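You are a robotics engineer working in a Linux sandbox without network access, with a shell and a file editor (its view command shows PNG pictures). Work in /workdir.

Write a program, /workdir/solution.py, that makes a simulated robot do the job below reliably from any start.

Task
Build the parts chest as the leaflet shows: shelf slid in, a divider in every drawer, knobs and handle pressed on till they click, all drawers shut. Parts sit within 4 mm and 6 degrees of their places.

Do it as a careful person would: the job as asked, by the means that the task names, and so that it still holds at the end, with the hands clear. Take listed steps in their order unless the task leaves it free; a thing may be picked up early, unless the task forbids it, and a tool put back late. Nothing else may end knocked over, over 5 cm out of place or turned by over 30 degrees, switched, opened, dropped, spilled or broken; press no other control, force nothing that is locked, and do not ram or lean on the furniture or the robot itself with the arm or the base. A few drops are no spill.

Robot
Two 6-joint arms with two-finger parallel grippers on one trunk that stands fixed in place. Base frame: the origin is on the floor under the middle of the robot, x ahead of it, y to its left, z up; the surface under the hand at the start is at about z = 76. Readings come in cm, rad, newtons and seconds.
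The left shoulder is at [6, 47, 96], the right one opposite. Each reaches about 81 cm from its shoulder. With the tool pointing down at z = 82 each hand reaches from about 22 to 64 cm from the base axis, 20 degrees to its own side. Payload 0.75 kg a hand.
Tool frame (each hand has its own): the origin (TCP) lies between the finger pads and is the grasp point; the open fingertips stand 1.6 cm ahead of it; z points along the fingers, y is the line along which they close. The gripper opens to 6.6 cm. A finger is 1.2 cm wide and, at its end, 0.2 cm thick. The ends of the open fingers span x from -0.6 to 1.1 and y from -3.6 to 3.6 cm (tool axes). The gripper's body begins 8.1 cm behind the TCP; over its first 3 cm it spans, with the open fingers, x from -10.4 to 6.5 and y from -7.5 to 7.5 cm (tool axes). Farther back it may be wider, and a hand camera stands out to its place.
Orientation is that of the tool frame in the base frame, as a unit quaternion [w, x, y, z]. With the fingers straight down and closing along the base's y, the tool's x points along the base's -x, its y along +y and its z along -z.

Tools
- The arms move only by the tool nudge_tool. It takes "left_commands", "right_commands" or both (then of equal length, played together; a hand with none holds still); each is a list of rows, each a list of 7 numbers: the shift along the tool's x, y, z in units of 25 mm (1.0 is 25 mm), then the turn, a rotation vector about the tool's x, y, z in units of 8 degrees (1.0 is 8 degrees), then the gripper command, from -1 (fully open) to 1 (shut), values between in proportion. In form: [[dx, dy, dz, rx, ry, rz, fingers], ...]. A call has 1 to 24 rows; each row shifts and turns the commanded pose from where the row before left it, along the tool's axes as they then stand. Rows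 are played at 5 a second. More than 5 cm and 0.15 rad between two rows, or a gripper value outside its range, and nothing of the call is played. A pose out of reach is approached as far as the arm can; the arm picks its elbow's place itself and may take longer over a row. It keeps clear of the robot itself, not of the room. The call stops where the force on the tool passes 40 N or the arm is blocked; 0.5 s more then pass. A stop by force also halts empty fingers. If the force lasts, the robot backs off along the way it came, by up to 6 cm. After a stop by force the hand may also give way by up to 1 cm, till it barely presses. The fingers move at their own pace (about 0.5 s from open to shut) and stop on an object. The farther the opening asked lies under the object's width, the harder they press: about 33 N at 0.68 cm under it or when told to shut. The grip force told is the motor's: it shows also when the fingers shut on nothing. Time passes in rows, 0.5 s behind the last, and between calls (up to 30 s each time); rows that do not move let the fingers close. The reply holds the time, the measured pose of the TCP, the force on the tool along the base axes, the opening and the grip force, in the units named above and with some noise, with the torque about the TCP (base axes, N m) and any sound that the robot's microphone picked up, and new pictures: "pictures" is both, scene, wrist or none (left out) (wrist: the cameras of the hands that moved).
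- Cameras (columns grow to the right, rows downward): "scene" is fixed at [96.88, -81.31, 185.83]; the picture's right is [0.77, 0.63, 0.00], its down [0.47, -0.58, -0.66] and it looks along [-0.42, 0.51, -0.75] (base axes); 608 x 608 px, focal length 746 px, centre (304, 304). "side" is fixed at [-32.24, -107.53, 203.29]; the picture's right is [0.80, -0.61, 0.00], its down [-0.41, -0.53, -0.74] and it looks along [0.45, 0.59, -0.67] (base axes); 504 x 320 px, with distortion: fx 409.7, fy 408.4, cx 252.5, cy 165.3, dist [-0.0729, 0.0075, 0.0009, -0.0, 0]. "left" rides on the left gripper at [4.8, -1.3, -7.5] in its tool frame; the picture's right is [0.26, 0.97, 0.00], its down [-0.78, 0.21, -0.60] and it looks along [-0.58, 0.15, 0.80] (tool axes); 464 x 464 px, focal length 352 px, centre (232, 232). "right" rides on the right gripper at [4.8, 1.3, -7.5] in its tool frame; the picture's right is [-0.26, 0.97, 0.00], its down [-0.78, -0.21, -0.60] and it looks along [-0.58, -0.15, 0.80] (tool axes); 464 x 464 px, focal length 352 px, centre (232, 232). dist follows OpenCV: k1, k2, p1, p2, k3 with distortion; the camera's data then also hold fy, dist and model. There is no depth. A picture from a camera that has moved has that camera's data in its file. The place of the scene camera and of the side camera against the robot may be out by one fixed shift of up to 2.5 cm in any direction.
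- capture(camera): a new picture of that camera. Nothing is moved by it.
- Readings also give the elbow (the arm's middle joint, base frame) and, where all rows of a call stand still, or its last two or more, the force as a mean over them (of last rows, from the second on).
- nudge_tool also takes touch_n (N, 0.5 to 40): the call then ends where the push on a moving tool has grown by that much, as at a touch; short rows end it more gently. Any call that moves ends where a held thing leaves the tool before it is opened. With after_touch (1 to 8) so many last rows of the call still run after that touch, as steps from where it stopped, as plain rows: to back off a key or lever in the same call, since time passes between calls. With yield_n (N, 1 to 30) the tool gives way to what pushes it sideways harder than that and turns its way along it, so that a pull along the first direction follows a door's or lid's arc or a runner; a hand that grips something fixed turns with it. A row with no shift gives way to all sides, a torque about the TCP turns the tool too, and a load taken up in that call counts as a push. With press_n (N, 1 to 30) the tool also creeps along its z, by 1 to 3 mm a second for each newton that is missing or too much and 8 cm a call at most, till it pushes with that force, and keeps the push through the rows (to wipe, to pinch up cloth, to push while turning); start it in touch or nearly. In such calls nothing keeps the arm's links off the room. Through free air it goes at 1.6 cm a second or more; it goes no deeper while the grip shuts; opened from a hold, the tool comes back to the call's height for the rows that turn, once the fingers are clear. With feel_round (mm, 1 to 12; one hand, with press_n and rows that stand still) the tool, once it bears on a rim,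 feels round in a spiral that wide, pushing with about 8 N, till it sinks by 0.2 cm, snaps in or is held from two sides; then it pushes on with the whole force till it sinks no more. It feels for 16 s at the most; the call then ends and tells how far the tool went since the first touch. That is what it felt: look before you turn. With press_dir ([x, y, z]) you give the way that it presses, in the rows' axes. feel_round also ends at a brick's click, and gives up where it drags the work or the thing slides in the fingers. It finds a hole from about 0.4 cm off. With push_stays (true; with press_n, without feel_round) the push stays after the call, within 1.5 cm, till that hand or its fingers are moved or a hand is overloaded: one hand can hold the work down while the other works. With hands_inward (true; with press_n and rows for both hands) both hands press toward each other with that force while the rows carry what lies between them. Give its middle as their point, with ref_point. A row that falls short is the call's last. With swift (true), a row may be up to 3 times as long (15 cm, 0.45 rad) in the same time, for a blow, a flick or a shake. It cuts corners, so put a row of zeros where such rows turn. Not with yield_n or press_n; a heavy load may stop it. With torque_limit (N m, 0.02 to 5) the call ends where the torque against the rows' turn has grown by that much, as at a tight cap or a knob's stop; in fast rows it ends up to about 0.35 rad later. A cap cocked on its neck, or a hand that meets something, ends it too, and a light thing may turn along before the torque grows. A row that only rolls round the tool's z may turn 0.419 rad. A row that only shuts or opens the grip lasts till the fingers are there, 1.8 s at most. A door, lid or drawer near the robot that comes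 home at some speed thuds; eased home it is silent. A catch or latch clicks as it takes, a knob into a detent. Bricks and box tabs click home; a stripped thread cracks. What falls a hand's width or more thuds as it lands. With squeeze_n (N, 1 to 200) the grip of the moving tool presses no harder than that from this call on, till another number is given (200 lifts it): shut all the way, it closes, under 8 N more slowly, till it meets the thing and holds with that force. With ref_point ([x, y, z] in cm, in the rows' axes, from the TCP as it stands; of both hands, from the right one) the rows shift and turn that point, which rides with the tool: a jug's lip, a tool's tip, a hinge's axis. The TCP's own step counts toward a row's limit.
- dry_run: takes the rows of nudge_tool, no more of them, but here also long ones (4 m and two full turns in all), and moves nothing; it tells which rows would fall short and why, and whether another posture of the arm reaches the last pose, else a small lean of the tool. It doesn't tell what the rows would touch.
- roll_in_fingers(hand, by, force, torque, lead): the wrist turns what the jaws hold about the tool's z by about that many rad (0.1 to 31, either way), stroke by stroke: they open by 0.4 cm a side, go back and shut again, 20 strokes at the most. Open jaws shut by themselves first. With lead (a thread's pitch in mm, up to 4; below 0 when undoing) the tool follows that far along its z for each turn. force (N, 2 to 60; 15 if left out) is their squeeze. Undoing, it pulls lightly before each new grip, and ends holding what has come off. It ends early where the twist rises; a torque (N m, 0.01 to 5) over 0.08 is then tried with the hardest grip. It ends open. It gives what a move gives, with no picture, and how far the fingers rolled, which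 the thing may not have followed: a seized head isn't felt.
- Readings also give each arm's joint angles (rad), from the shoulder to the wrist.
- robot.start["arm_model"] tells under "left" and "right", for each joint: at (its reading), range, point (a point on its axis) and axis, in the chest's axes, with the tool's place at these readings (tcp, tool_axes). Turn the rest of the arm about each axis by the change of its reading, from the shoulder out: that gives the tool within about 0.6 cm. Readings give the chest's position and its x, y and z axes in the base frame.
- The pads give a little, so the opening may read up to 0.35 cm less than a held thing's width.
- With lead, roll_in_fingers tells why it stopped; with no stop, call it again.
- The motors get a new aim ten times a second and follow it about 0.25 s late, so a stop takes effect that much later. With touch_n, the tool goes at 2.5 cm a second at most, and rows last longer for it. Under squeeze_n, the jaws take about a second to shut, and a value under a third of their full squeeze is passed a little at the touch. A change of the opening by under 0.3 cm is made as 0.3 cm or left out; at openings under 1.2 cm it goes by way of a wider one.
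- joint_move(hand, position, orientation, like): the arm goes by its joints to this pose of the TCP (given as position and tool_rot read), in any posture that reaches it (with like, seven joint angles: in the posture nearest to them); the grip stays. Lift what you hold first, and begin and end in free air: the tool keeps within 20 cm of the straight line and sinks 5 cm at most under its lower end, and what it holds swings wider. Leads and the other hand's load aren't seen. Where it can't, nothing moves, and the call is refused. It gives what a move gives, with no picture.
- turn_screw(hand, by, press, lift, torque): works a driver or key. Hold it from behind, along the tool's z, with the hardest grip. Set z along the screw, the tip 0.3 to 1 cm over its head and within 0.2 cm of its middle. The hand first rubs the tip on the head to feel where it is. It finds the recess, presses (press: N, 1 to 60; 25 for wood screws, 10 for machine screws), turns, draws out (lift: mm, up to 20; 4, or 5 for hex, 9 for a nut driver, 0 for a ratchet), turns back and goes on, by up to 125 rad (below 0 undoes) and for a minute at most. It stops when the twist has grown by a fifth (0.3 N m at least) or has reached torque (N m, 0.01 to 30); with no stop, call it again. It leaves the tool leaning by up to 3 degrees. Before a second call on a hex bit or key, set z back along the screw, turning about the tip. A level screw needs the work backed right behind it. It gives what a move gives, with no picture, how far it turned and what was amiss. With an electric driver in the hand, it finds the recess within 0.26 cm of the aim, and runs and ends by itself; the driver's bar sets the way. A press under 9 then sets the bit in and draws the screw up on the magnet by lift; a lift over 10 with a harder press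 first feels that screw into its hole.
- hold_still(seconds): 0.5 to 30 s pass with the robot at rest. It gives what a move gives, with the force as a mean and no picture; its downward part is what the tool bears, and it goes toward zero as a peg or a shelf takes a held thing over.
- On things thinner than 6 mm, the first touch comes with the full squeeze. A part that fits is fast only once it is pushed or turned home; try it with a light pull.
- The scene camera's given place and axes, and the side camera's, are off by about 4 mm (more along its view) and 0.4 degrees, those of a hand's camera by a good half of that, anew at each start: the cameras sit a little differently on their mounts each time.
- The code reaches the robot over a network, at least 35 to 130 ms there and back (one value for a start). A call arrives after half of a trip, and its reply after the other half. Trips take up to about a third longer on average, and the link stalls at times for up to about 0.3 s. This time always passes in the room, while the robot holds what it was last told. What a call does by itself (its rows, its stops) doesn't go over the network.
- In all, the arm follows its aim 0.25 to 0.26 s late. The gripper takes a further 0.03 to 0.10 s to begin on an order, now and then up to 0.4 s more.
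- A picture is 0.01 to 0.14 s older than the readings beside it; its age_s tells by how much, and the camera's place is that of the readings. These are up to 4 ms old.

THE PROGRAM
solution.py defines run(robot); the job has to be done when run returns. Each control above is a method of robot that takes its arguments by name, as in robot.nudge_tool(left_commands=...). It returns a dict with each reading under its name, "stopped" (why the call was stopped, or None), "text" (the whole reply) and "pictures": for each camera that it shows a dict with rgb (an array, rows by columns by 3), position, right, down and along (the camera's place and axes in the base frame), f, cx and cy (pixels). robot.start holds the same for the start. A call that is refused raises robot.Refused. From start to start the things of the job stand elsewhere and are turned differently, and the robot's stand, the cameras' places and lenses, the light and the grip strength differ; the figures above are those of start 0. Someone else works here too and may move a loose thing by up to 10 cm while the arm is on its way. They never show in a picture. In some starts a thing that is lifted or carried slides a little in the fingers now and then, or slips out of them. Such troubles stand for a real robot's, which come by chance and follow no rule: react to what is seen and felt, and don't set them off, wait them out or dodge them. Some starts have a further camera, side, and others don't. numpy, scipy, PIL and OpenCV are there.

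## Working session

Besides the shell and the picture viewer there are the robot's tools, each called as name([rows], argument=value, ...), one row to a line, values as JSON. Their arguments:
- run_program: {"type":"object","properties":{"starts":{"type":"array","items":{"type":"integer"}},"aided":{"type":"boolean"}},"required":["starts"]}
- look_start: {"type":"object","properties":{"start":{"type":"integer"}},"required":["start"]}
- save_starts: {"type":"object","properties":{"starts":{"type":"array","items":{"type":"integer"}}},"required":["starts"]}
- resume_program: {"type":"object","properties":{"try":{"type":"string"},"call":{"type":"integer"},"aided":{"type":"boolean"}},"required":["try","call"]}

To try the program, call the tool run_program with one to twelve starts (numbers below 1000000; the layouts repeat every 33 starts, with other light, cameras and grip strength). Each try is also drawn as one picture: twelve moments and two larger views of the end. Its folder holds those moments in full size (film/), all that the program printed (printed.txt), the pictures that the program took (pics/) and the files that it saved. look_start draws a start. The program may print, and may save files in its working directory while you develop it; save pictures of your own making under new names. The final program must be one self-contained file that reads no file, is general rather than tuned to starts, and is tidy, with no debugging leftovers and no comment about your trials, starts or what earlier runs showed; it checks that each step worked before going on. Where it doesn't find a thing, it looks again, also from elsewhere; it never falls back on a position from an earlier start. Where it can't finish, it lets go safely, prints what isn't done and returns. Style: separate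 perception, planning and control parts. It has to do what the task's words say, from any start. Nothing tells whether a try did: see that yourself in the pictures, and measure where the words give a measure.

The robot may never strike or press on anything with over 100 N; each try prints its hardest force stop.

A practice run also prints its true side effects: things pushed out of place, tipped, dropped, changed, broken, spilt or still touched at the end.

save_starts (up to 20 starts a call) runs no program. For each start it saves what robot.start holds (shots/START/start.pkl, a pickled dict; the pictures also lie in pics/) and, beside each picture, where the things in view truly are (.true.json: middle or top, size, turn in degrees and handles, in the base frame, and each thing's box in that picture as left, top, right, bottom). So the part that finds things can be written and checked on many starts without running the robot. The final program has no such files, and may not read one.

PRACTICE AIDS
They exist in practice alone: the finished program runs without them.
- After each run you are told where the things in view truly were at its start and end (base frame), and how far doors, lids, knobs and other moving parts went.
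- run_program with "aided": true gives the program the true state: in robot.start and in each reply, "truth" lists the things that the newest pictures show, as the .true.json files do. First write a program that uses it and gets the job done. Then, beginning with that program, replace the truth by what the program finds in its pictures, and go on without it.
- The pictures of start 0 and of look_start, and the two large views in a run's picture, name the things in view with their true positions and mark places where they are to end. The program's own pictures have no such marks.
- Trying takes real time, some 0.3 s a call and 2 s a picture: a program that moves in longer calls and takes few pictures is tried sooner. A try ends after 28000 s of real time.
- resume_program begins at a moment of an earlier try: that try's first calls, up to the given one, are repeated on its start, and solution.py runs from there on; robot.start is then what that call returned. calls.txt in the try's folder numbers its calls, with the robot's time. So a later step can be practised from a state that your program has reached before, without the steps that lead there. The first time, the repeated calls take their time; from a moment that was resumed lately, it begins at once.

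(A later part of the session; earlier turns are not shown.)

```bash
cd /workdir/dev; cat src/45* src/47* src/48* src/50*
```

```text
# ---------------------------------------------------------------------------
# Perception: finding things by their colour in charts of the bench
# ---------------------------------------------------------------------------

WHOLE_BENCH = np.array([(30.0, -76.0), (86.0, 68.0)])


class Chart:
    """Several views laid over each other on a level grid; columns run along x and rows along y."""

    def __init__(self, views, area=WHOLE_BENCH, cell=0.35):
        self.views, self.corner, self.cell = views, np.array(area[0], float), cell
        self.size = tuple(int(count) for count in (area[1] - self.corner) / cell)
        self.places = self.corner + cell * np.stack(np.meshgrid(*map(np.arange, self.size)), -1)

    def cell_at(self, frame):
        return tuple(np.round((frame[:2, 3] - self.corner) / self.cell).astype(int)[::-1])

    def share(self, stuff, height, prior=0.0):
        """How far the views agree that each cell at a height shows a stuff, and the weight of those views."""
        total, weight = np.zeros((2, *self.size[::-1]), np.float32)
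        for view in self.views:
            homography = view.level_homography(self.corner, self.cell, TABLE_Z + height)
            columns, rows = (np.arange(count, dtype=np.float32) for count in self.size)
            depth = (homography[2, 0] * columns + homography[2, 2]).astype(np.float32) \
                + (homography[2, 1] * rows).astype(np.float32)[:, None]
            usable = view.clear if stuff == "green" else view.clear & (view.stuffs["green"] < 128)
            layers = warp(cv2.merge([view.stuffs[stuff] * usable, usable * 255]), homography, self.size)
            sharpness = np.where(depth > 1, 30 / np.maximum(depth, 18), 0) ** 3 / 255
            total += sharpness * layers[..., 0]
            weight += sharpness * layers[..., 1]
        return (total + 0.15 * prior) / (weight + 0.15), weight

    def covered(self, outline):
        cells = np.round((np.asarray(outline)[:, :2] - self.corner) / self.cell * 16).astype(np.int32)
        return cv2.fillConvexPoly(np.zeros(self.size[::-1], np.uint8), cv2.convexHull(cells), 1, shift=4) > 0

    def stencil(self, rectangles, yaw, radius):
        image = np.zeros((2 * radius + 1,) * 2, np.uint8)
        for x0, x1, y0, y1 in rectangles:
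            corners = np.array([(x0, y0), (x1, y0), (x1, y1), (x0, y1)]) @ rot_z(yaw)[:2, :2].T
            cv2.fillConvexPoly(image, np.round((corners / self.cell + radius) * 16).astype(np.int32), 255, shift=4)
        return image.astype(np.float32)

    def matches(self, share, inside, around, yaws, apart, most, least=0.3):
        """The best poses and scores of a pattern that has the stuff inside and none around it."""
        radius = int(np.max(np.hypot(*np.abs(np.array(around)).reshape(-1, 2, 2).max(2).T)) / self.cell) + 2
        best, turned = np.full(share.shape, -1, np.float32), np.zeros(share.shape)
        for yaw in yaws:
            core = self.stencil(inside, yaw, radius)
            rim = np.maximum(self.stencil(around, yaw, radius) - cv2.dilate(core, None), 0)
            score = cv2.filter2D(share, -1, core / core.sum() - rim / rim.sum(), borderType=cv2.BORDER_CONSTANT)
            turned[score > best] = yaw
            best = np.maximum(best, score)
        found = []
        while len(found) < most and best.max() > least:
            cell = np.unravel_index(best.argmax(), best.shape)
            found.append((flat_pose(*self.places[cell], turned[cell]), float(best[cell])))
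            best[np.linalg.norm(self.places - self.places[cell], axis=2) < apart] = -1
        return found

    def slabs(self, share, shape, most, least=0.3, rim=1.2, step=7.5):
        """Poses and scores of patches with a shape's outline."""
        x, y = shape.high[:2] - self.cell / 2
        return self.matches(share, [(-x, x, -y, y)], [(-x - rim, x + rim, -y - rim, y + rim)],
                            np.arange(-90, 90, step) * DEG, 1.8 * min(x, y), most, least)


def around(frame, reach):
    return frame[:2, 3] + np.array([[-reach], [reach]])


def nearest_views(views, frame, count):
    """The views that show a place, the closest first."""
    showing = [view for view in views if view.shows(frame[:3, 3] + Z)]
    return sorted(showing, key=lambda view: np.linalg.norm(view.camera[:3, 3] - frame[:3, 3]))[:count]


def footprint(shape, frame, margin=0.0):
    bounds = zip(shape.low - margin, shape.high + margin)
    return apply(frame, list(itertools.product(*bounds)))[:, :2]


def facing_evidence(thing, frame, views, others):
    """By how many pieces of edge the pictures bear out the marks of the front better than at the other end."""
    marks, chance = (CASE_MARKS, 0.68) if thing.shape is CASE else (DRAWER_MARKS, 0.4)
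    for part in thing.parts(DIVIDER) + thing.parts(KNOB):
        marks = marks.joined(part.shape, part.frame[:3, 3])

    def evidence(candidate):
        support, count = edge_support(marks, candidate, views, thing.placed(candidate) + others)
        return (support - chance) * count
    return evidence(frame) - evidence(turned(frame))


def best_fits(fits, least, most=1):
    """The frames of the best supported fits that do not lie on one another."""
    frames = []
    for frame, support, count in sorted(fits, key=lambda fit: 2 / (fit[2] + 1) - fit[1]):
        if support > least and count >= 12 and all(distance(frame, other) > 1.3 for other in frames):
            frames.append(frame)
    return frames[:most]


def aim_knob(views, middle):
    """The fit of a knob that lies on its side near a place: the red body, and the way its steel pin points."""
    chart = Chart(views, around(pose(middle), 2.6), 0.1)
    red, steel = (chart.share(stuff, middle[2] - TABLE_Z)[0] for stuff in ("red", "steel"))
    centre = middle[:2]
    for reach in (1.6, 1.2):
        weights = red ** 4 * (np.linalg.norm(chart.places - centre, axis=2) < reach) + 1e-9
        centre = np.tensordot(weights, chart.places, 2) / weights.sum()
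    offsets = chart.places - centre
    pin = steel ** 2 * (np.abs(np.linalg.norm(offsets, axis=2) - 1.3) < 0.3)
    bearings = np.arctan2(offsets[..., 1], offsets[..., 0])
    yaws = np.arange(0, 360, 6) * DEG
    scores = np.array([np.sum(pin * np.exp(12 * np.cos(bearings - yaw) - 12)) for yaw in yaws])
    peaks = np.flatnonzero((scores >= np.roll(scores, 1)) & (scores >= np.roll(scores, -1)))
    fits = [fit_edges(KNOB, flat_pose(*centre, yaws[peak], middle[2]) @ pose(X * KNOB_LENGTH / 2),
                      views[:3], level_ways(0.12, 7 * DEG), count=160)
            for peak in sorted(peaks, key=lambda index: -scores[index])[:3]]
    return max(fits, key=lambda fit: fit[1])


def refit_knob(fit, frame, views, ways, others=()):
    """A poor fit of a knob, or a clearly better one in which it has turned or rolled from its frame."""
    middle = frame @ pose(-X * KNOB_LENGTH / 2)
    starts = [turned(middle, yaw * DEG) @ pose(X * KNOB_LENGTH / 2) for yaw in range(30, 360, 30)]
    starts.append(aim_knob(views, middle[:3, 3])[0])
    best = max((fit_edges(KNOB, start, views, ways, others, count=160) for start in starts), key=lambda other: other[1])
    return best if best[1] > fit[1] + 0.06 else fit


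class Finder:
    """Searches views of the bench for things, leaving out the places of those that are known."""

    def __init__(self, views, world):
        self.views, self.world, self.chart = views, world, Chart(views)

    @property
    def known(self):
        return self.world.placed()

    def find(self, shape, most):
        searches = {LEAFLET: self.leaflet, CASE: self.case, DRAWER: self.drawers, SHELF: self.shelf, REST: self.rest,
                    HANDLE: self.handle, KNOB: self.knobs, DIVIDER: self.dividers}
        return searches[shape](most) if shape in searches else self.plank(shape)

    def share(self, stuff, height, without=(), margin=0.8, prior=0.0):
        """A stuff's share in the chart, blank under the leaflet and under known things of some shapes."""
        share = self.chart.share(stuff, height, prior)[0]
        for shape, frame in self.known:
            if shape is LEAFLET:
                share[self.chart.covered(apply(frame, [(x, y, 0) for x in (1, 40) for y in (-24, 24)]))] = 0
            elif shape in without:
                share[self.chart.covered(footprint(shape, frame, margin))] = 0
        return share

    def blockers(self, frame):
        return [entry for entry in self.known if entry[0] in (CASE, DRAWER) and distance(entry[1], frame) > 1.5]

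    def fit(self, shape, frame, ways, count=4, rounds=(1.0, 0.25)):
        views = nearest_views(self.views, frame @ pose(shape.middle), count)
        return fit_edges(shape, frame, views, ways, self.blockers(frame), rounds)

    def faced(self, thing, frame, habit):
        """The frame, turned round if its front shows at the other end; habit favours the way the thing faced."""
        views = self.views if thing.shape is CASE else nearest_views(self.views, frame, 4)
        evidence = facing_evidence(thing, frame, views, self.blockers(frame))
        return frame if evidence + habit * frame[:3, 0] @ thing.frame[:3, 0] > 0 else turned(frame)

    def leaflet(self, most):
        share = 1 - self.share("bench", 0.3, prior=0.3) ** 0.5
        found = self.chart.matches(share, [(0, 7, -20.5, 20.5)], [(-4, 7, -25, 25)], np.arange(-30, 31, 3) * DEG, 30, most)
        return [fit_edges(LEAFLET, flat @ pose(axes=rot_y(LEAFLET_LEAN)), self.views, level_ways(0.7, 1.5 * DEG))[0]
                for flat, _ in found]

    def case(self, most):
        found = self.chart.slabs(self.share("green", CASE_TOP, prior=0.6) ** 3, CASE, most)
        return best_fits([self.fit(CASE, flat, level_ways(0.5, 3 * DEG), 8) for flat, _ in found], 0.45)

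    def drawers(self, most):
        share = self.share("steel", DRAWER_TOP, (CASE, DRAWER, SHELF, RACK), 0.3) ** 1.5
        return best_fits([self.fit(DRAWER, flat, level_ways(0.3, 4 * DEG))
                          for flat, _ in self.chart.slabs(share, DRAWER, most + 4, rim=0.9)], 0.55, most)

    def shelf(self, most):
        """The shelf may lie on the bench, on its rest or aslant with one edge on each."""
        ways = level_ways(0.4, 3 * DEG) + tilting_ways(0.3, 4 * DEG)
        starts = [pose(Z * 0.2), pose(Z * 1.6)] + [pose(Z * height, rotation(sign * tilt * DEG * axis)) for sign in (1, -1)
                                                  for height, tilt, axis in ((0.9, 11, Y), (1.5, 20, Y), (1.0, 7, X))]
        return best_fits([self.fit(SHELF, flat @ start, ways, rounds=(1.0, 0.5, 0.2)) for start in starts for flat, _ in
                          self.chart.slabs(self.share("steel", 1.2, (CASE, DRAWER, RACK)), SHELF, most)], 0.55)

    def handle(self, most):
        """The handle lies on its side or stands on its pins."""
        fits, bar = [], (-0.2, 0.2, -3.2, 3.2)
        for stance, bars in ((HANDLE_LYING, [bar, (0.5, 2.6, 3.8, 4.2), (0.5, 2.6, -4.2, -3.8)]), (HANDLE_STANDING, [bar])):
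            share = np.sqrt(self.share("steel", apply(stance, Z * BAR_Z)[2], (CASE, DRAWER, SHELF, RACK), 0.5))
            wide = cv2.morphologyEx(share, cv2.MORPH_OPEN, np.ones((int(2.2 / self.chart.cell),) * 2))
            share[self.chart.places[..., 0] < self.world.edge] = 0
            found = self.chart.matches(np.maximum(share - wide, 0), bars, [(-1.5, bars[-1][1] + 1.5, -5.4, 5.4)],
                                       np.arange(0, 360, 7.5) * DEG, 3, 3, 0.3)
            fits += [self.fit(HANDLE, flat @ stance, level_ways(0.25, 4 * DEG), 6) for flat, _ in found]
        log("handles", [(desc(f), round(s, 2), c) for f, s, c in fits if s > 0.6])
        return best_fits([fit for fit in fits if apply(fit[0], Z * BAR_Z)[0] > self.world.edge + 1], 0.68, most)

    def knobs(self, most):
        """A knob lies on the bench or on one of the strips."""
        raised = np.any([np.zeros(self.chart.size[::-1], bool)] + [
            self.chart.covered(footprint(*entry)) for entry in self.known if entry[0] in (LONG_STRIP, SHORT_STRIP)], 0)
        heights = KNOB_RADIUS + raised * LONG_STRIP.high[2]
        share = sum(self.share("red", height, (KNOB,), 0.2) * (heights == height) for height in np.unique(heights))
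        found = self.chart.matches(share, [(-0.5, 0.5, -0.5, 0.5)], [(-2.2, 2.2, -2.2, 2.2)], [0.0], 1.6, most, 0.4)
        return [aim_knob(nearest_views(self.views, flat, 4), flat[:3, 3] + Z * heights[self.chart.cell_at(flat)])[0]
                for flat, _ in found]

    def dividers(self, most):
        """The dividers stand in the slots of the rack."""
        taken = [frame for shape, frame in self.known if shape is DIVIDER]
        slots = [rack @ slot for shape, rack in self.known if shape is RACK for slot in SLOTS]
        return best_fits([self.fit(DIVIDER, slot, level_ways(0.1, 1 * DEG)) for slot in slots
                          if all(distance(slot, frame) > 1.6 for frame in taken)], 0.5, most)

    def woodwork(self):
        share = np.sqrt(self.share("wood", 1.3, (LONG_STRIP, RACK, SHORT_STRIP), 1.2, prior=0.1))
        return share * (self.chart.places[..., 1] < 30)

    def plank(self, shape):
        share = self.woodwork()
        if shape is RACK:
            share = cv2.morphologyEx(share, cv2.MORPH_CLOSE, np.ones((4, 4)))
        return [self.fit(shape, flat, level_ways(0.3, 2 * DEG))[0] for flat, _ in self.chart.slabs(share, shape, 1, step=4)]

    def rest(self, most):
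        """If the rest does not show, it is under the shelf that lies raised."""
        rails = [(-3.8, 3.8, 4.4, 5.7), (-3.8, 3.8, -5.7, -4.4), (-1, 1, -4.4, 4.4)]
        found = self.chart.matches(self.woodwork(), rails, [(-5, 5, -7, 7)], np.arange(-90, 90, 5) * DEG, 9, most, 0.25)
        hidden = [along_bench(flat_pose(0, 0, 0), shelf.frame) for shelf in self.world.all(SHELF)
                  if shelf.frame[2, 3] > TABLE_Z + 0.6]
        return [flat for flat, _ in found] or hidden

    def bench_edge(self):
        """The x at which the bench begins."""
        profile = np.percentile(self.chart.share("bench", 0, prior=0.5)[0], 70, axis=0)
        xs = self.chart.places[0, :, 0]
        return float(np.max(xs[(profile < 0.8) & (xs < 44)], initial=xs[0])) + self.chart.cell

    def clutter(self):
        """Places of whatever else stands on the bench; its height is not known."""
        chart = self.chart
        share, weight = chart.share("bench", 1.0, prior=0.5)
        foreign = (share < 0.3) & (weight > 0.2) & (chart.places[..., 0] > self.world.edge + 8)
        for shape, frame in self.known:
            foreign &= ~chart.covered(footprint(shape, frame, 3.5))
            if shape is LEAFLET:
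                foreign &= ~chart.covered(apply(frame, [(x, y, 0) for x in (1, 40) for y in (-24, 24)]))
        _, labels, sizes, _ = cv2.connectedComponentsWithStats(foreign.astype(np.uint8))
        return chart.places[foreign & (sizes[labels, cv2.CC_STAT_AREA] * chart.cell ** 2 > 25)]

    def blind_spots(self):
        """Places beside the case that it hides from all the views."""
        chart = self.chart
        blind = chart.share("red", KNOB_RADIUS)[1] < 0.25
        return np.vstack([np.zeros((0, 2))] + [
            chart.places[blind & chart.covered(footprint(CASE, frame, 9)) & ~chart.covered(footprint(CASE, frame, 1.2))]
            for shape, frame in self.known if shape is CASE])
# ---------------------------------------------------------------------------
# Perception: keeping stock of what stands where
# ---------------------------------------------------------------------------

STOCK = {LEAFLET: 1, CASE: 1, LONG_STRIP: 1, RACK: 1, SHORT_STRIP: 1,
         DIVIDER: 6, DRAWER: 6, SHELF: 1, REST: 1, KNOB: 6, HANDLE: 1}
PARTS = (CASE, SHELF, DIVIDER, KNOB, DRAWER, HANDLE)


class Thing:
    """A loose thing or a part of one. The frames of its fitted parts are told in its own.

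    A shelf is shaken if its case has been carried since it was first home.
    """

    def __init__(self, shape):
        self.shape, self.frame, self.fitted = shape, np.eye(4), []
        self.seat, self.home, self.shaken, self.setbacks = None, False, False, 0

    def placed(self, frame=None):
        frame = self.frame if frame is None else frame
        return [(self.shape, frame)] + [entry for part in self.fitted for entry in part.placed(frame @ part.frame)]

    @property
    def look(self):
        """The shape that it shows. Drawers have too much play in their bays to serve as marks of the case."""
        whole = self.shape
        for part in self.fitted:
            whole = whole.joined(part.look, part.frame[:3, 3], part.home and part.shape not in (DRAWER, HANDLE))
        return whole

    def parts(self, shape):
        return [part for part in self.fitted if part.shape is shape]

    @property
    def underside(self):
        return np.vstack([apply(seat, shape.underside) for shape, seat in self.placed(np.eye(4))
                          if shape is self.shape or shape is KNOB])


class World:
    """The things on the bench and in the hands, and those that have gone from their last known places."""

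    def __init__(self):
        self.things, self.lost = [], []
        self.edge, self.clutter, self.blind = None, np.zeros((0, 2)), np.zeros((0, 2))

    def all(self, shape):
        return [thing for thing in self.things if thing.shape is shape]

    def placed(self, *without):
        return [entry for thing in self.things if thing not in without for entry in thing.placed()]

    def lacking(self, shape):
        entries = self.placed() + [entry for thing in self.lost for entry in thing.placed()[1:]]
        return STOCK[shape] - sum(entry[0] is shape for entry in entries)

    def lose(self, thing):
        if thing in self.things:
            self.things.remove(thing)
            self.lost.append(thing)

    def regain(self, thing):
        self.lost.remove(thing)
        self.things.append(thing)

    def nearest_lost(self, shape, frame):
        """The distance to the nearest lost thing of a shape, and that thing."""
        return min(((distance(thing.frame, frame), thing) for thing in self.lost if thing.shape is shape),
                   key=lambda entry: entry[0], default=(math.inf, None))

    def fit(self, part, target, seat, short=0 * Z):
        self.things.remove(part)
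        part.seat, part.frame = seat, shifted(seat, short)
        part.home, part.shaken = not np.any(short), False
        target.fitted.append(part)

    def unfit(self, part, target):
        target.fitted.remove(part)
        part.frame = target.frame @ part.frame
        self.lost.append(part)


def confirm_things(world, finder, held):
    """Sharpens the poses of the things that the views bear out, and loses those that they deny."""
    for thing in [thing for thing in world.things if thing not in held]:
        frame, support, count = finder.fit(thing.look, thing.frame, level_ways(0.2, 2 * DEG))
        if thing.shape is KNOB and 0.55 < support < 0.85:
            frame, support, count = refit_knob((frame, support, count), frame, nearest_views(finder.views, frame, 3),
                                               level_ways(0.15, 7 * DEG), finder.blockers(frame))
        log("confirm", thing.shape.name, dd(thing.frame, frame), round(support, 2), count)
        if count >= 12 and support < 0.55:
            world.lose(thing)
        elif count >= 12:
            thing.frame = finder.faced(thing, frame, 6) if thing.shape in (CASE, DRAWER) and not thing.fitted else frame


def search_things(world, finder, shape):
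    """Finds those that are lacking of a shape; each is taken for the lost one that was nearest."""
    frames = finder.find(shape, world.lacking(shape))
    for frame in sorted(frames, key=lambda found: world.nearest_lost(shape, found)[0]):
        known = world.nearest_lost(shape, frame)[1]
        thing = known or Thing(shape)
        if shape in (CASE, DRAWER):
            frame = finder.faced(thing, frame, 100 if thing.parts(SHELF) else 6 if known or shape is DRAWER else 0)
        log("found", shape.name, desc(frame), known and dd(known.frame, frame))
        thing.frame = frame
        if known:
            world.lost.remove(known)
        world.things.append(thing)


def take_stock(world, views, held=()):
    finder = Finder(views, world)
    world.edge = world.edge or finder.bench_edge()
    confirm_things(world, finder, held)
    for shape in STOCK:
        if world.lacking(shape) > 0:
            search_things(world, finder, shape)
        for thing in [thing for thing in world.lost if thing.shape is shape and shape not in PARTS]:
            world.regain(thing)
    if not held:
        world.clutter = finder.clutter()
        world.blind = finder.blind_spots() if any(map(world.lacking, PARTS)) else np.zeros((0, 2))
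# ---------------------------------------------------------------------------
# Perception: measuring one thing in a picture from close by
# ---------------------------------------------------------------------------


def fit_standing(thing, view, others):
    """The frame of a thing that stands on the bench, or None if it is not near its known place."""
    tilts = tilting_ways(0.15, 1.5 * DEG) if thing.shape in (SHELF, HANDLE) else tilting_ways(0.08, 0.2 * DEG)
    ways = level_ways(0.3, (6 if thing.shape is KNOB else 3) * DEG) + tilts
    frame, support, count = fit_widely(thing.look, thing.frame, [view], ways, others)
    if thing.shape is KNOB and support < 0.9:
        frame, support, count = refit_knob((frame, support, count), thing.frame, [view], ways, others)
    log("measure", thing.shape.name, desc(frame), dd(thing.frame, frame), round(support, 2), count)
    shot("m", view, thing.placed(frame))
    return frame if support > (0.45 if distance(frame, thing.frame) < 0.4 else 0.62) else None


def slid_frames(thing, frame, tool):
    """Where a thing may be that has slid far between the pads, or has also swivelled under its weight."""
    axis, pads = tool[:3, 1], apply(tool, Z * 0.8)
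    down = unit(axis[2] * axis - Z)
    aside = [shifted(frame, side * 0.8 * cross(down, axis) + drop * down) for side in (-1, 1) for drop in (0, 0.9)]
    lower = [shifted(frame, drop * down) for drop in (0.7, 1.3, 1.9, 2.5)]
    droop = np.sign(cross(apply(frame, thing.shape.middle) - pads, -Z) @ axis) * 16 * DEG
    return aside + lower + [pose(pads, rotation(droop * axis)) @ shifted(low, -pads) for low in lower]


def fit_held(thing, frame, view, others):
    """The frame of the thing between the fingers, which may have slid from a frame; None if it does not show."""
    ways = held_ways(view.tool, frame, 0.2, 3 * DEG, (3 if thing.shape is CASE else 1) * DEG)
    fits = [fit_widely(thing.look, frame, [view], ways, others)]
    if fits[0][1] < 0.68:
        far = [fit_edges(thing.look, start, [view], ways, others) for start in slid_frames(thing, frame, view.tool)]
        fits += [fit for fit in far if fit[1] > 0.68]
    fitted, support, count = max(fits, key=lambda fit: fit[1] - 2 / (fit[2] + 1) + 0.08 * (fit is fits[0]))
    log("hold", thing.shape.name, dd(frame, fitted), round(support, 2), count, len(fits))
    shot("h", view, thing.placed(fitted))
    return fitted if support > 0.5 else None


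def fit_seated(part, target, frame, way, view):
    """How far a part is short of its seat on a target at some frame, or None if it does not show there."""
    others = [(target.shape, frame)] + [entry for other in target.fitted if other is not part
                                        for entry in other.placed(frame @ other.frame) if entry[0].opaque]
    ways = [np.r_[frame[:3, :3] @ axis * (0.3 if axis @ way else 0.07), 0, 0, 0] for axis in np.eye(3)]
    ways.append(np.r_[0, 0, 0, Z * 0.7 * DEG])
    fitted, support, count = fit_widely(part.look, frame @ part.frame, [view], ways, others)
    log("seated", part.shape.name, dd(frame @ part.seat, fitted), round(support, 2), count, true_offset(None, part.shape, target, part.seat))
    shot("home", view, part.placed(fitted))
    return float((part.seat - inverse(frame) @ fitted)[:3, 3] @ way) if support > 0.55 and count >= 8 else None
# ---------------------------------------------------------------------------
# Planning: what is in the way
# ---------------------------------------------------------------------------


class Relief:
    """The height of all that stands on the bench, on a grid. A standing handle topples easily and gets more room."""

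    CELL, CORNER, SIZE = 0.2, np.array([26.0, -80.0]), (310, 780)

    def __init__(self, world, *without):
        self.things = [thing for thing in world.things if thing not in without]
        self.heights = np.maximum(self.patches(world.clutter, 60, 15), self.patches(world.blind, 2 * KNOB_RADIUS, 3))
        slabs = []
        for shape, frame in world.placed(*without):
            boxes = zip(shape.centres, shape.halves)
            if shape is LEAFLET:
                boxes = [((4, 0, z), (4, 21, 1)) for z in range(1, 31, 2)]
            elif shape is DRAWER:
                boxes = [(shape.middle, shape.high - shape.middle)]
            elif shape is HANDLE and frame[2, 2] > 0.5:
                boxes = [(shape.middle, shape.high - shape.middle + (1.0, 1.0, 0.3))]
            for centre, half in boxes:
                corners = apply(frame, centre + half * np.array(list(itertools.product((-1, 1), repeat=3))))
                slabs.append((corners[:, 2].max() - TABLE_Z, corners[:, :2]))
        standing = np.zeros_like(self.heights)
        for height, outline in sorted(slabs, key=lambda slab: slab[0]):
            cells = np.round((outline - self.CORNER) / self.CELL * 16).astype(np.int32)
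            cv2.fillConvexPoly(standing, cv2.convexHull(cells), float(height), shift=4)
        self.heights = np.maximum(self.heights, standing)
        self.widened = {}

    def patches(self, places, height, size):
        heights = np.zeros(self.SIZE[::-1], np.float32)
        heights[tuple(self.cells(places)[::-1])] = height
        return cv2.dilate(heights, np.ones((size, size), np.uint8))

    def cells(self, points):
        return [np.clip((points[..., axis] - self.CORNER[axis]) / self.CELL + 0.5, 0, self.SIZE[axis] - 1)
                .astype(np.int32) for axis in (0, 1)]

    def under(self, points, reach):
        """The greatest height within a level distance of each point."""
        radius = round(reach / self.CELL)
        if radius not in self.widened:
            disc = cv2.getStructuringElement(cv2.MORPH_ELLIPSE, (2 * radius + 1,) * 2)
            self.widened[radius] = cv2.dilate(self.heights, disc)
        columns, rows = self.cells(points)
        return self.widened[radius][rows, columns]

    def clears(self, frames, points, margin, radius=0.0, floor=0.0):
        """For each frame, whether balls round these of its points keep a margin from the things.

        From the bare bench they need only keep the distance floor.
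        """
        points = apply_each(frames, points)
        heights = self.under(points, margin + radius)
        return np.all(points[..., 2] - radius - TABLE_Z >= np.where(heights > 0, heights + margin, floor), axis=1)

    def clears_hand(self, tools, opening, margin, floor=0.0):
        return (self.clears(tools, finger_points(round(opening, 1)), margin, floor=floor)
                & self.clears(tools, BALLS, 0.3 + margin, BALL_RADIUS, 0.5))

    def crowding(self, tools, opening):
        """A cost for the hand's nearness to things, infinite where it would touch them."""
        costs = np.where(self.clears_hand(tools, opening, 0.0), 4.0, np.inf)
        for margin, cost in ((0.4, 1.2), (1.0, 0.0)):
            fits = np.flatnonzero(costs < np.inf)
            costs[fits[self.clears_hand(tools[fits], opening, margin)]] = cost
        return costs
```

```bash
cd /workdir/dev; cat src/52* src/57* src/58*; cat devtail.py e11.py | head -150
```

```text
# ---------------------------------------------------------------------------
# Planning: the ways to hold each part
# ---------------------------------------------------------------------------


class Grip:
    """The tool's pose in a part's frame, given by the fingertips' place and angles in degrees.

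    The hand may lean at the approach; the part then rights itself in the fingers.
    They close to the width, or to at most the slack more.
    """

    def __init__(self, tips, yaw, pitch, width, opening, cost=0.0, lean=0.0, slack=0.0, resting=np.eye(4)):
        self.pose, self.approach = (inverse(resting) @ pose(tips, tool_axes(yaw * DEG, pitch * DEG, angle * DEG))
                                    @ pose(-FINGERTIP) for angle in (0, lean))
        self.tips, self.yaw, self.pitch, self.lean = np.array(tips, float), yaw, pitch, lean
        self.width, self.slack, self.opening, self.cost = width, slack, opening, cost

    def price(self, arm):
        return self.cost + 1.5 * arm.setbacks[self]


def lowest_tips(pitch, gap):
    """The height of the fingertips' middle when their lower corner is a gap above a surface."""
    return gap + 0.5 * abs(math.sin(pitch * DEG))


CASE_GRIPS = [Grip((0, y, CASE_TOP + lowest_tips(pitch, 0.05)), yaw, pitch, 1.4, 3.2,
                   pitch / 25 + abs(math.cos(yaw * DEG)))
              for y in (-SOCKET_Y, SOCKET_Y) for yaw in range(0, 360, 30) for pitch in (0, 20, 35)]

SHELF_GRIPS = [Grip((x * math.cos(yaw * DEG), y, SHELF_PLATE + lowest_tips(pitch, 0.15 + abs(lean) / 60)), yaw, pitch,
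                    0.12, 2.0, abs(lean) / 2.5 + abs(x) / 5 + 2 * (pitch > 45), lean, abs(lean) / 35)
               for y in (-RIB_Y, RIB_Y) for yaw in (0, 180) for lean in (0, -8, 8, -16, 16, -24, 24, -31, 31)
               for x, pitch in ((0, 0), (0, 20), (0, 40), (-2.7, 25), (-2.7, 40), (-2.7, 50))
               if abs(lean) < 20 or pitch < 30]

DIVIDER_GRIPS = [Grip((0, 0, DIVIDER_TOP - 1.1), yaw, pitch, 0.16, 1.8, pitch / 20)
                 for yaw in (90, -90) for pitch in (0, 15, 30)]

DRAWER_GRIPS = [Grip((x * math.cos(yaw * DEG), 0, z), yaw, pitch, 5.1, 6.2, abs(x) / 5 + (z > 2) * 2 + (pitch < 0))
                for yaw in (0, 180) for z in (1.4, 2.4)
                for x, pitch in ((2.3, -20), (2.3, 0), (0, 0), (0.5, 20), (1, 40), (-2.6, 25), (-2.6, 42))]

WALL_GRIPS = [Grip((x, math.sin(yaw * DEG), DRAWER_TOP - 1.1), yaw, pitch, 0.12, 2.0, 7)
              for x in (-4.1, 4.1) for yaw in (-90, 90) for pitch in (0, 25, 45)]


def knob_grip(yaw, pitch, opening, cost, gap=0.2, slack=0.0):
    middle = -X * (1.1 - 0.65 * abs(math.sin(yaw * DEG)))
    ahead = 0.4 * math.sin(pitch * DEG) * rot_z(yaw * DEG)[:, 0]
    return Grip(middle + ahead + Z * (lowest_tips(pitch, gap) - KNOB_RADIUS), yaw, pitch, 1.6, opening, cost, slack=slack)


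KNOB_GRIPS = [knob_grip(yaw, pitch, opening, (pitch < 0) + (opening < 3))
              for yaw in (0, 180) for pitch in (-20, 0, 22, 40) for opening in (3.2, 2.4)]
ROUGH_KNOB_GRIPS = ([knob_grip(yaw, pitch, 3.4, 3 + pitch / 20 + 2 * (yaw % 90 == 60), slack=0.9)
                     for yaw in range(0, 360, 30) if yaw % 180 for pitch in (0, 25, 40, 49)]
                    + [knob_grip(yaw, 49, 3.2, 3) for yaw in (0, 180)]
                    + [knob_grip(yaw, pitch, 1.9, 6, gap=0.5) for yaw in (0, 180) for pitch in (0, 20)])

LEG_GRIPS = [Grip((BAR_Z - 0.95 + 0.35 * math.sin(pitch * DEG), y, lowest_tips(pitch, 0.05)), yaw,
                  pitch * math.cos(yaw * DEG), 0.95, 2.0, (25 - pitch) / 10, resting=HANDLE_LYING)
             for y in (-SOCKET_Y, SOCKET_Y) for yaw in (0, 180) for pitch in (15, 25)]
LYING_GRIPS = ([Grip((0, y, lowest_tips(pitch, 0.05)), yaw, pitch, 0.93, 2.4, abs(y) / 2 + pitch / 20, resting=HANDLE_LYING)
                for y in (-1.8, 0, 1.8) for yaw in (-90, 90) for pitch in (0, 20, 40)]
               + [Grip((BAR_Z - 0.95 + 0.35 * math.sin(pitch * DEG) * math.cos(yaw * DEG), y, lowest_tips(pitch, 0.05)),
                       yaw, pitch, 0.95, 2.0, 2 + pitch / 20, slack=0.2, resting=HANDLE_LYING)
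                  for y in (-SOCKET_Y, SOCKET_Y) for yaw in (0, 180) for pitch in (0, 20, 40)])
BAR_GRIPS = [Grip((0, 0, BAR_Z - 0.9), yaw, pitch, 0.93, 2.6, abs(pitch) / 20)
             for yaw in (-90, 90) for pitch in (-15, 0, 15, 30)]

GRIPS = {CASE: CASE_GRIPS, SHELF: SHELF_GRIPS, DIVIDER: DIVIDER_GRIPS, DRAWER: DRAWER_GRIPS,
         KNOB: KNOB_GRIPS + ROUGH_KNOB_GRIPS, HANDLE: LEG_GRIPS + LYING_GRIPS + BAR_GRIPS}
STANCES = {KNOB: [pose(Z * KNOB_RADIUS)], HANDLE: [HANDLE_LYING, HANDLE_STANDING]}

# Where the shut fingertips bear on a part to push it home
PUSHES = {SHELF: [Grip((-4.7, y, -0.4), 0, pitch, 0, 0, abs(pitch - 36) / 10) for y in (-RIB_Y, RIB_Y) for pitch in (36, 45)],
          DRAWER: [Grip((-DRAWER_END - KNOB_LENGTH - 0.4, 0, 1.5), 0, pitch, 0, 0, abs(pitch - 36) / 10)
                   for pitch in (36, 45)],
          DIVIDER: [Grip(Z * DIVIDER_TOP, yaw, pitch, 0, 0, pitch / 10) for yaw in (0, 180) for pitch in (0, 15)],
          HANDLE: [Grip(Z * BAR_Z - WIRE_RADIUS * tool_axes(yaw * DEG, pitch * DEG)[:, 2], yaw, pitch, 0, 0,
                        abs(pitch) / 8 + abs(lean) / 15, lean)
                   for yaw in (0, 180) for pitch in (-10, 0, 10, 20) for lean in (0, -20, 20)]}


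def grips_for(thing):
    """A drawer can also be taken by an end wall that has no knob."""
    walls = [grip for grip in WALL_GRIPS if thing.shape is DRAWER and (grip.tips[0] > 0 or not thing.parts(KNOB))]
    return GRIPS[thing.shape] + walls
# ---------------------------------------------------------------------------
# Planning: where the parts belong and how the hands get them there
# ---------------------------------------------------------------------------

SHELF_SEAT = pose((0.05, 0, CASE_LEDGE))
DIVIDER_SEAT = pose(GROOVE)
KNOB_SEAT = pose(HOLE)
BAYS = [pose((0, y, z + 0.06)) for z in (CASE_FLOOR, CASE_LEDGE + SHELF_PLATE) for y in (-BAY_PITCH, 0, BAY_PITCH)]
HANDLE_SEAT = pose((0, 0, SOCKET_TOP))
MOUTH_GAP = 1.0

# The ways of a part's back into the case's mouth. Below the shelf a drawer has to duck under the ledges.
SHELF_ENTRY, UPPER_ENTRY = [(0.9, 0, 0.4)], [(0.9, 0, 0.24)]
LOWER_ENTRY = [(0.3, 0, 0.3), (0.45, 0, -0.18), (1.1, 0, -0.08)]


def twins(seat):
    """The seats of a part that is the same either way round."""
    return [seat, turned(seat)]


def shortfall(tool, opening):
    """How far a tool pose, given in the case's frame, has to be drawn back to stay before the case's front."""
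    fingers, balls = apply(tool, finger_points(round(opening, 1))), apply(tool, BALLS) + BALL_RADIUS * (X - Z)
    points = np.vstack([fingers[fingers[:, 2] < CASE_TOP + 1], balls[balls[:, 2] < SOCKET_TOP]])
    return max(0.0, np.max(points[:, 0], initial=-np.inf) - CASE_FRONT + 0.4)


def mouth_depth(shape, seat):
    """How far a part slides from where its back meets the case's front to its seat."""
    return seat[0, 3] + shape.high[0] - CASE_FRONT


def slide_stations(shape, seat, grip):
    """Tool poses in the case's frame at which a part starts to slide in and at which it is let go."""
    tool = seat @ grip.pose
    short = shortfall(tool, grip.opening)
    if seat[0, 3] - short < CASE_FRONT + 1.0:
        return []
    return [shifted(tool, -X * back) for back in (mouth_depth(shape, seat) + MOUTH_GAP, short)]


def station_costs(arm, relief, targets, stations, opening):
    """For each frame of the target, the cost of working at the most awkward of some tool poses on it."""
    if not stations:
        return np.full(len(targets), np.inf)
    costs = np.max([arm.strain(targets @ station) for station in stations], axis=0)
    reached = np.flatnonzero(costs < np.inf)
    costs[reached] += np.max([relief.crowding(targets[reached] @ station, opening) for station in stations], axis=0)
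    return costs


def slide_costs(arm, relief, cases, shape, seats, grips):
    """The cost of sliding a part into the case: a row for each frame of the case and a column for each grip."""
    costs = np.stack([np.min([station_costs(arm, relief, cases, slide_stations(shape, seat, grip), grip.opening)
                              for seat in seats], axis=0) for grip in grips], 1)
    reached = np.flatnonzero(costs.min(1) < np.inf)
    waiting = shifted(seats[0], -X * (mouth_depth(shape, seats[0]) + 2 * MOUTH_GAP) + 0.7 * Z)
    load = np.vstack([shape.underside] + [apply(KNOB_SEAT, KNOB.underside)] * (shape is DRAWER))
    costs[reached[~relief.clears(cases[reached] @ waiting, load, 0.8)]] = np.inf
    return costs


def handle_costs(arm, relief, cases, grip):
    """The cost of setting the handle on cases at these frames: a column for each way round."""
    return np.stack([station_costs(arm, relief, cases, [shifted(seat @ grip.pose, Z * z) for z in (0.3, 3)], grip.opening)
                     for seat in twins(HANDLE_SEAT)], 1)


def divider_costs(arm, relief, drawers, grip):
    """The cost of setting a divider into drawers at these frames: a column for each way round."""
    seated = [drawers @ seat @ grip.pose for seat in twins(DIVIDER_SEAT)]
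    return np.stack([np.maximum(pose_costs(arm, relief, tools, grip.opening), arm.strain(shifted(tools, Z * (DRAWER_TOP + 2))))
                     for tools in seated], 1)


def plan_watch(arm, relief, blockers, bodies, sights, bearings):
    """A pose from which an open hand's camera sees most of some points, best along one of the bearings.

    blockers are the solids that may hide them, bodies the balls of the other arm that it has to keep off.
    """
    middle = sights.mean(0)
    options = list(itertools.product(np.arange(-180, 180, 15) * DEG, (-10, 5, 20, 35), (0, -25, 25), (17, 21, 26, 32)))
    tools = np.array([pose(axes=tool_axes(yaw, pitch * DEG, lean * DEG)) for yaw, pitch, lean, _ in options])
    reach = np.array([option[3] for option in options])
    rays = (tools @ arm.mount)[:, :3, :3] @ unit([0, -0.12, 1])
    eyes = middle - rays * reach[:, None]
    tools[:, :3, 3] = eyes - tools[:, :3, :3] @ arm.mount[:3, 3]
    costs = arm.strain(tools) + reach / 4 + 6 * (1 - np.max(rays @ np.transpose(bearings), axis=1))
    costs[~relief.clears_hand(tools, 6.6, 1.6, 1.6)] = np.inf
    best = (np.inf, None)
    for index in np.argsort(costs):
        if costs[index] >= best[0]:
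            break
        gap = min(gap_between(body_balls(arm, tools[index], 6.6), body) for body in bodies)
        if gap > 4:
            best = min(best, (costs[index] + 12 * blockers.hide(eyes[index], sights).mean(), index))
    if best[1] is None:
        raise NoWay(f"the {arm.side} hand finds no place to watch from")
    return tools[best[1]]


def meeting_rolls(drawer_tool, knob_tool):
    """The rolls of the knob at which the two hands pass each other, with a cost for each.

    The tools' poses are given in the frames of the parts that they hold.
    """
    holder = body_balls(None, drawer_tool, 5.1)
    gaps = {roll: gap_between(holder, body_balls(None, KNOB_SEAT @ pose(axes=rot_x(roll * DEG)) @ knob_tool, 3.2))
            for roll in (-60, -45, -30, 30, 45, 60)}
    return [(roll, abs(roll) / 25 + max(0.0, 4.0 - gap)) for roll, gap in gaps.items() if gap > 2.0]


def plan_meeting(holder, presser, relief, edge, drawer_tool, knob_tool):
    """Where in the air two hands best press a knob on: the drawer's frame and the knob's seat."""
    level = np.array([flat_pose(x, y, yaw * DEG, TABLE_Z + height) for x in edge + np.array([4, 7, 10, 13])
                      for y in (0, 8, 16) for yaw in range(60, 121, 15) for height in (4.5, 6.5, 9, 13)])
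    best = (np.inf, None, None)
    for (roll, cost), share in itertools.product(meeting_rolls(drawer_tool, knob_tool), (0, 0.5)):
        frames = level @ pose(axes=rot_x(-share * roll * DEG))
        seat = KNOB_SEAT @ pose(axes=rot_x(roll * DEG))
        totals = (cost + share + (frames[:, 2, 3] - TABLE_Z) / 3 + 3 * ramp(frames[:, 0, 3], edge + 9, edge + 4)
                  + station_costs(holder, relief, frames, [drawer_tool, shifted(drawer_tool, -3 * X)], 6.6)
                  + station_costs(presser, relief, frames, [shifted(seat @ knob_tool, X * x) for x in (-4, 3)], 3.2))
        totals[~relief.clears(frames, DRAWER.underside, 1.2, floor=1.2)] = np.inf
        best = min(best, (totals.min(), frames[totals.argmin()], seat), key=lambda entry: entry[0])
    if best[0] == np.inf:
        raise NoWay("no room for the hands to meet")
    return best[1:]
# ---------------------------------------------------------------------------
# Planning: where things have to stand for each step, and which hand takes them how
# ---------------------------------------------------------------------------

STORE_Y, WATCHED_Y = 17.0, -15.0
WAYS_IN = {SHELF: X, DRAWER: X, DIVIDER: -Z, HANDLE: -Z}


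def finite_ways(arm, grips, costs):
    return [(arm, grip, cost) for grip, cost in zip(grips, costs) if cost < np.inf]


def push_poses(part, push, short):
    """Tool poses on a part's target: to look at the part from, to start pushing at and to end at."""
    start, end = (shifted(part.seat @ push.approach, -WAYS_IN[part.shape] * back) for back in (short + 0.6, -0.3))
    return hovering(shifted(start, -WAYS_IN[part.shape] * 1.2)), start, end


def push_costs(ways, part, relief, targets):
    """The cost of pushing a part home: a row for each frame of its target and a column for each way (arm, push)."""
    return np.stack([station_costs(arm, relief, targets, push_poses(part, push, distance(part.frame, part.seat)), 1.0)
                     + push.price(arm) for arm, push in ways], 1)


def reaching_points(arms, relief, thing, most=12):
    """For each of the best ways to take a thing, the points that the hand fills as it comes down, and their radii."""
    ways = [(arm, grip, 0.0) for arm in arms for grip in grips_for(thing)]
    costs = way_costs(ways, relief, thing.frame[None])[0]
    tools = [(thing.frame @ ways[index][1].approach, ways[index][1].opening)
             for index in np.argsort(costs) if costs[index] < np.inf]
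    return [body_balls(None, tool, opening) for tool, opening in tools[:most] + tools[most::4]]


def in_the_way(cases, reaches, margin):
    """Which frames of the case leave none of these ways to take a thing."""
    blocked = np.ones(len(cases), bool)
    for centres, radii in reaches:
        local = (centres - cases[blocked, None, :3, 3]) @ cases[blocked, :3, :3]
        blocked[blocked] = np.all(np.abs(local) < CASE.high + margin + radii[:, None], axis=2).any(1)
    return blocked


class Stations:
    """The costs of the places at which the steps may be done, and the ways (arm, grip, cost of going on) to do them.

    The right arm fits the shelf, the dividers and the knobs; the left one holds the drawers and slides them in.
    """

    def __init__(self, world, left, right):
        self.world, self.left, self.right = world, left, right
        self.reaches = {}

    def hindered(self, relief, cases, margin):
        """For each frame of the case, the number of other parts from which it alone keeps the hands."""
        counts = np.zeros(len(cases))
        for thing in [thing for thing in relief.things if thing.shape in PARTS]:
            key = thing, thing.frame.tobytes()
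            if key not in self.reaches:
                bare = Relief(self.world, *[other for other in self.world.things if other.shape in PARTS])
                self.reaches[key] = reaching_points((self.left, self.right), bare, thing)
            if self.reaches[key]:
                counts += in_the_way(cases, self.reaches[key], margin)
        return counts

    def case_for_drawers(self, relief, frames):
        """Once filled the case stays, so all parts have to be within reach, and the handle has to be set on there."""
        costs = 1.5 * np.max([slide_costs(self.left, relief, frames, DRAWER, [bay], DRAWER_GRIPS[5:6])[:, 0]
                              for bay in BAYS[:3:2]], axis=0)
        good = np.flatnonzero(costs < np.inf)
        arms, cases = (self.left, self.right), frames[good]
        grips = BAR_GRIPS if any(handle.frame[2, 2] > 0.5 for handle in self.world.all(HANDLE)) else LEG_GRIPS
        costs[good] += 0.7 * np.min([handle_costs(arm, relief, cases, grip) for arm in arms for grip in grips], (0, 2))
        costs[good] += 0.3 * np.min([arm.strain(cases @ shifted(HANDLE_SEAT @ push.approach, 4 * Z)) + push.cost
                                     for arm in arms for push in PUSHES[HANDLE]], axis=0)
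        for handle in self.world.all(HANDLE):
            costs[good] += 12 * ramp(np.linalg.norm(cases[:, :2, 3] - handle.frame[:2, 3], axis=1), 19, 13)
        costs[good] += np.where(self.hindered(relief, cases, 0.4) > 0, np.inf, 5 * self.hindered(relief, cases, 1.3))
        return costs

    def case_for_shelf(self, relief, frames):
        """The left hand has to be able to look into the case's front."""
        costs = 1.5 * slide_costs(self.right, relief, frames, SHELF, [SHELF_SEAT], SHELF_GRIPS[3:5]).max(1)
        costs[(frames[:, 1, 3] < WATCHED_Y) | (frames[:, 1, 0] > 0.6)] = np.inf
        good = np.flatnonzero(costs < np.inf)
        costs[good] += np.minimum(self.case_for_drawers(relief, frames[good]), MOVE_PRICE)
        costs[good] += 1.5 * MOVE_PRICE * np.sqrt(self.hindered(relief, frames[good], 1.0))
        return costs

    def shelf_ways(self, relief, case):
        costs = slide_costs(self.right, relief, case.frame[None], SHELF, twins(SHELF_SEAT), SHELF_GRIPS)[0]
        return finite_ways(self.right, SHELF_GRIPS, costs)

    def dividing_costs(self, ways, relief, drawers):
        costs = np.stack([divider_costs(arm, relief, drawers, grip).min(1) + cost for arm, grip, cost in ways], 1)
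        return np.where(drawers[:, 1:2, 3] > WATCHED_Y, costs, np.inf)

    def stored(self, ways):
        return lambda relief, frames: readiness(ways, relief, frames) + 2 * MOVE_PRICE * (frames[:, 1, 3] < STORE_Y)

    @property
    def holding_ways(self):
        """A drawer that gets its knob is held at its back, best with the camera looking at its front."""
        return [(self.left, grip, 10.0 * (grip.yaw == 0)) for grip in DRAWER_GRIPS
                if grip.tips[0] > 2 and grip.tips[2] < 2 and grip.pitch in (-20, 42)]

    @property
    def knob_ways(self):
        return [(self.right, grip, (grip.pitch - 22) / 6) for grip in KNOB_GRIPS if grip.yaw == 0 and grip.pitch >= 20]

    @property
    def sliding_ways(self):
        return [(self.left, grip, 0.0) for grip in DRAWER_GRIPS[5:7]]

    def bay_ways(self, relief, case, bay):
        costs = slide_costs(self.left, relief, case.frame[None], DRAWER, [bay], DRAWER_GRIPS)[0]
        return finite_ways(self.left, DRAWER_GRIPS, costs)

    def handle_ways(self, relief, case):
        grips = LEG_GRIPS + BAR_GRIPS
        return [way for arm in (self.left, self.right) for way in finite_ways(
            arm, grips, [handle_costs(arm, relief, case.frame[None], grip).min() for grip in grips])]

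    def readiest(self, things, worth):
        """The thing that stands best for a step, or else the one that is easiest to move."""
        def rank(thing):
            moving = 2 * MOVE_PRICE + taking_cost((self.left, self.right), self.world, thing) + thing.frame[1, 3] / 20
            return min(worth(Relief(self.world, thing), thing.frame[None])[0], moving) + 3 * thing.setbacks
        return min(things, key=rank)
import pickle, time
np.set_printoptions(precision=2, suppress=True, linewidth=200)
CALLS = []; RIG = []
class Spy:
    """logs all calls (without pixels, which the run folder keeps)"""
    def __init__(s, robot): s.r = robot; s.start = robot.start; s.Refused = robot.Refused; s.last = robot.start
    def __getattr__(s, name):
        f = getattr(s.r, name)
        def call(**kw):
            rep = f(**kw); s.last = rep
            CALLS.append((name, kw, {k: v for k, v in rep.items() if k != 'pictures'}))
            return rep
        return call
LOGF = open('log.txt', 'w', buffering=1)
T0 = time.time()
def log(*a):
    if a[0] in ('=====', 'FAILURE'): a += (f'cpu{time.process_time():.0f} w{time.time() - T0:.0f}',)
    if a[0] == 'TAKE' and RIG: print(f'[{len(CALLS)}]', 'sag', *[(h.sag * 1000).round().astype(int) for h in RIG[0].hands.values()], file=LOGF)
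    print(f'[{len(CALLS)}]', *a, file=LOGF)
_pp = plan_path
def plan_path(arm, relief, other, start, goal, openings, thing=None, hold=None):
    opening = max(openings); load = thing and apply(hold, thing.underside)
    try: return _pp(arm, relief, other, start, goal, openings, thing, hold)
    except NoWay:
        def info(T):
            c = [m for m in (1.4, .6, 0, -.5) if relief.clears_hand(T[None], opening, max(m, 0), m)[0] and (load is None or relief.clears(T[None], load, max(m, 0), floor=min(m, .8))[0])]
            return f'p{T[:3,3].round(0)} z{T[:3,2].round(1)} q{arm.solve(T).round(1)} clear{c[:1]} gap{gap_between(body_balls(arm,T,opening),other):.0f}'
        log('NOPATH', arm.side, load is not None, info(start)); log('NOPATH', info(goal))
        raise
SAVED = {}; BIN = open('shots.bin', 'wb')
def keep(tag, views):
    for v in (views if isinstance(views, list) else [views]):
        if not hasattr(v, 'at'):
            b = cv2.imencode('.png', v.rgb)[1].tobytes(); v.at = (BIN.tell(), len(b)); BIN.write(b); BIN.flush()
        SAVED.setdefault(tag, []).append(dict(at=v.at, side=v.arm.side if v.arm else None, motors=v.motors, opening=v.opening, camera=v.camera, f=v.focal, call=len(CALLS)))
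FITS = []
def shot(tag, view, placed=()):
    keep(tag, view); FITS.append((tag, len(SAVED[tag]) - 1, [(s.name, f.copy()) for s, f in placed]))
def desc(F): return np.r_[F[:3, 3], yaw_of(F) / DEG, np.degrees(np.arccos(np.clip(F[2, 2], -1, 1)))]
def dd(A, B):
    d = difference(np.eye(4), inverse(A) @ B); return np.r_[d[:3], d[3:] / DEG].round(2)
def dump(rig):
    pickle.dump(dict(calls=CALLS, saved=SAVED, cal={s: h.arm.calibration for s, h in rig.hands.items()}, white={s: h.arm.bench_colour for s, h in rig.hands.items()}, fits=FITS), open('dump.pkl', 'wb'))
def truth(rig, name):
    return [t for t in rig.robot.last.get('truth', []) if name in t['name']]
def where():
    import traceback,sys
    return '>'.join(f.name for f in traceback.extract_tb(sys.exc_info()[2])[1:])
def run(robot):
    rig = Rig(Spy(robot)); RIG.append(rig)
    try: experiment(rig)
    except Exception:
        import traceback; log(traceback.format_exc()); print(traceback.format_exc().splitlines()[-1][-150:])
    finally: dump(rig)
def usecal(rig, name):
    for s, c in pickle.load(open('/workdir/dev/' + name, 'rb')).items(): rig.hands[s].arm.set_calibration(c)
def st(h, tag=''):
    log(tag, h.side, 'p', h.tool[:3, 3], 'aim', h.arm.forward(h.aim + h.arm.offsets + h.sag)[:3, 3], 'F', h.force, 'open', h.opening, h.squeeze, h.rig.robot.last['stopped'], *[f'{k}={v}' for k, v in h.rig.robot.last.items() if 'allow' not in k and not k.startswith('left j') and k.split('_')[0] not in ('left', 'right', 'clock', 'text', 'pictures', 'stopped', 'chest position', 'chest axes', 'truth')])
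NAMES = {'case': 'case', 'shelf': 'ribbed shelf', 'drawer': 'steel drawer', 'divider': 'drawer divider', 'knob': 'red knob', 'handle': 'handle'}
def last_truth():
    for n, kw, r in CALLS[::-1]:
        if r.get('truth'): return r['truth']
    return []
def true_of(shape, frame):
    c = apply(frame, shape.middle); T = last_truth(); T = T['things'] if isinstance(T, dict) else T
    T = [t for t in T if NAMES[shape.name] in t['name'] and 'strip' not in t['name']]
    return min(T, key=lambda t: np.linalg.norm(t['centre'] - c)) if T else None
def true_offset(w, shape, target, seat, frame=None):
    """true centre of the part from its seated centre, in the target's axes"""
    a, b = true_of(shape, target.frame @ seat if frame is None else frame), true_of(target.shape, target.frame)
    if not a or not b: return None
    R = target.frame[:3, :3]
    if R[2, 2] > 0.999:
        yaw = (b['yaw'] + 90) * DEG; yaw += math.pi * (abs(wrap(yaw - yaw_of(target.frame))) > 1.6)
        if abs(wrap(yaw - yaw_of(target.frame))) < 0.1: R = rot_z(yaw)
    return (R.T @ (np.array(a['centre']) - b['centre']) + target.shape.middle - apply(seat, shape.middle)).round(2)
def report(d, views):
    est = apply(inverse(d.anchor) @ d.part.frame, d.part.shape.middle) - apply(d.seat, d.part.shape.middle)
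    tr = true_offset(None, d.part.shape, d.target, d.seat, d.part.frame)
    log('SIGHT', d.part.shape.name, 'lead', d.offset(), 'rot', dd(d.anchor @ d.seat, d.part.frame)[3:], 'ERR', None if tr is None else (est - tr).round(2))
    for v in views:
        own = v.arm is d.hand.arm; T = d.anchor if own else d.target.frame
        shot('o' if own else 'w', v, d.target.placed(T) + d.part.placed(T @ inverse(d.anchor) @ d.part.frame))
def extras(r):
    return [l[:200] for l in r['text'].splitlines() if not l.startswith(('left_', 'right_', 'chest', 'clock', 'stops so', 'left joints', 'right joints', 'truth'))]
def yaw_of(frame): return math.atan2(frame[1, 0], frame[0, 0])
def wrap(angle): return (angle + math.pi) % (2 * math.pi) - math.pi
def experiment(rig):
    b = Builder(rig)
    try: b.build(); b.let_go()
    finally:
        pickle.dump([(s.name, F) for s, F in b.world.placed()], open('end.pkl', 'wb'))
        n = open('log.txt').read().count('FAILURE')
        print(len(CALLS), 'calls', n, 'failures; left', len(b.undone()))
```

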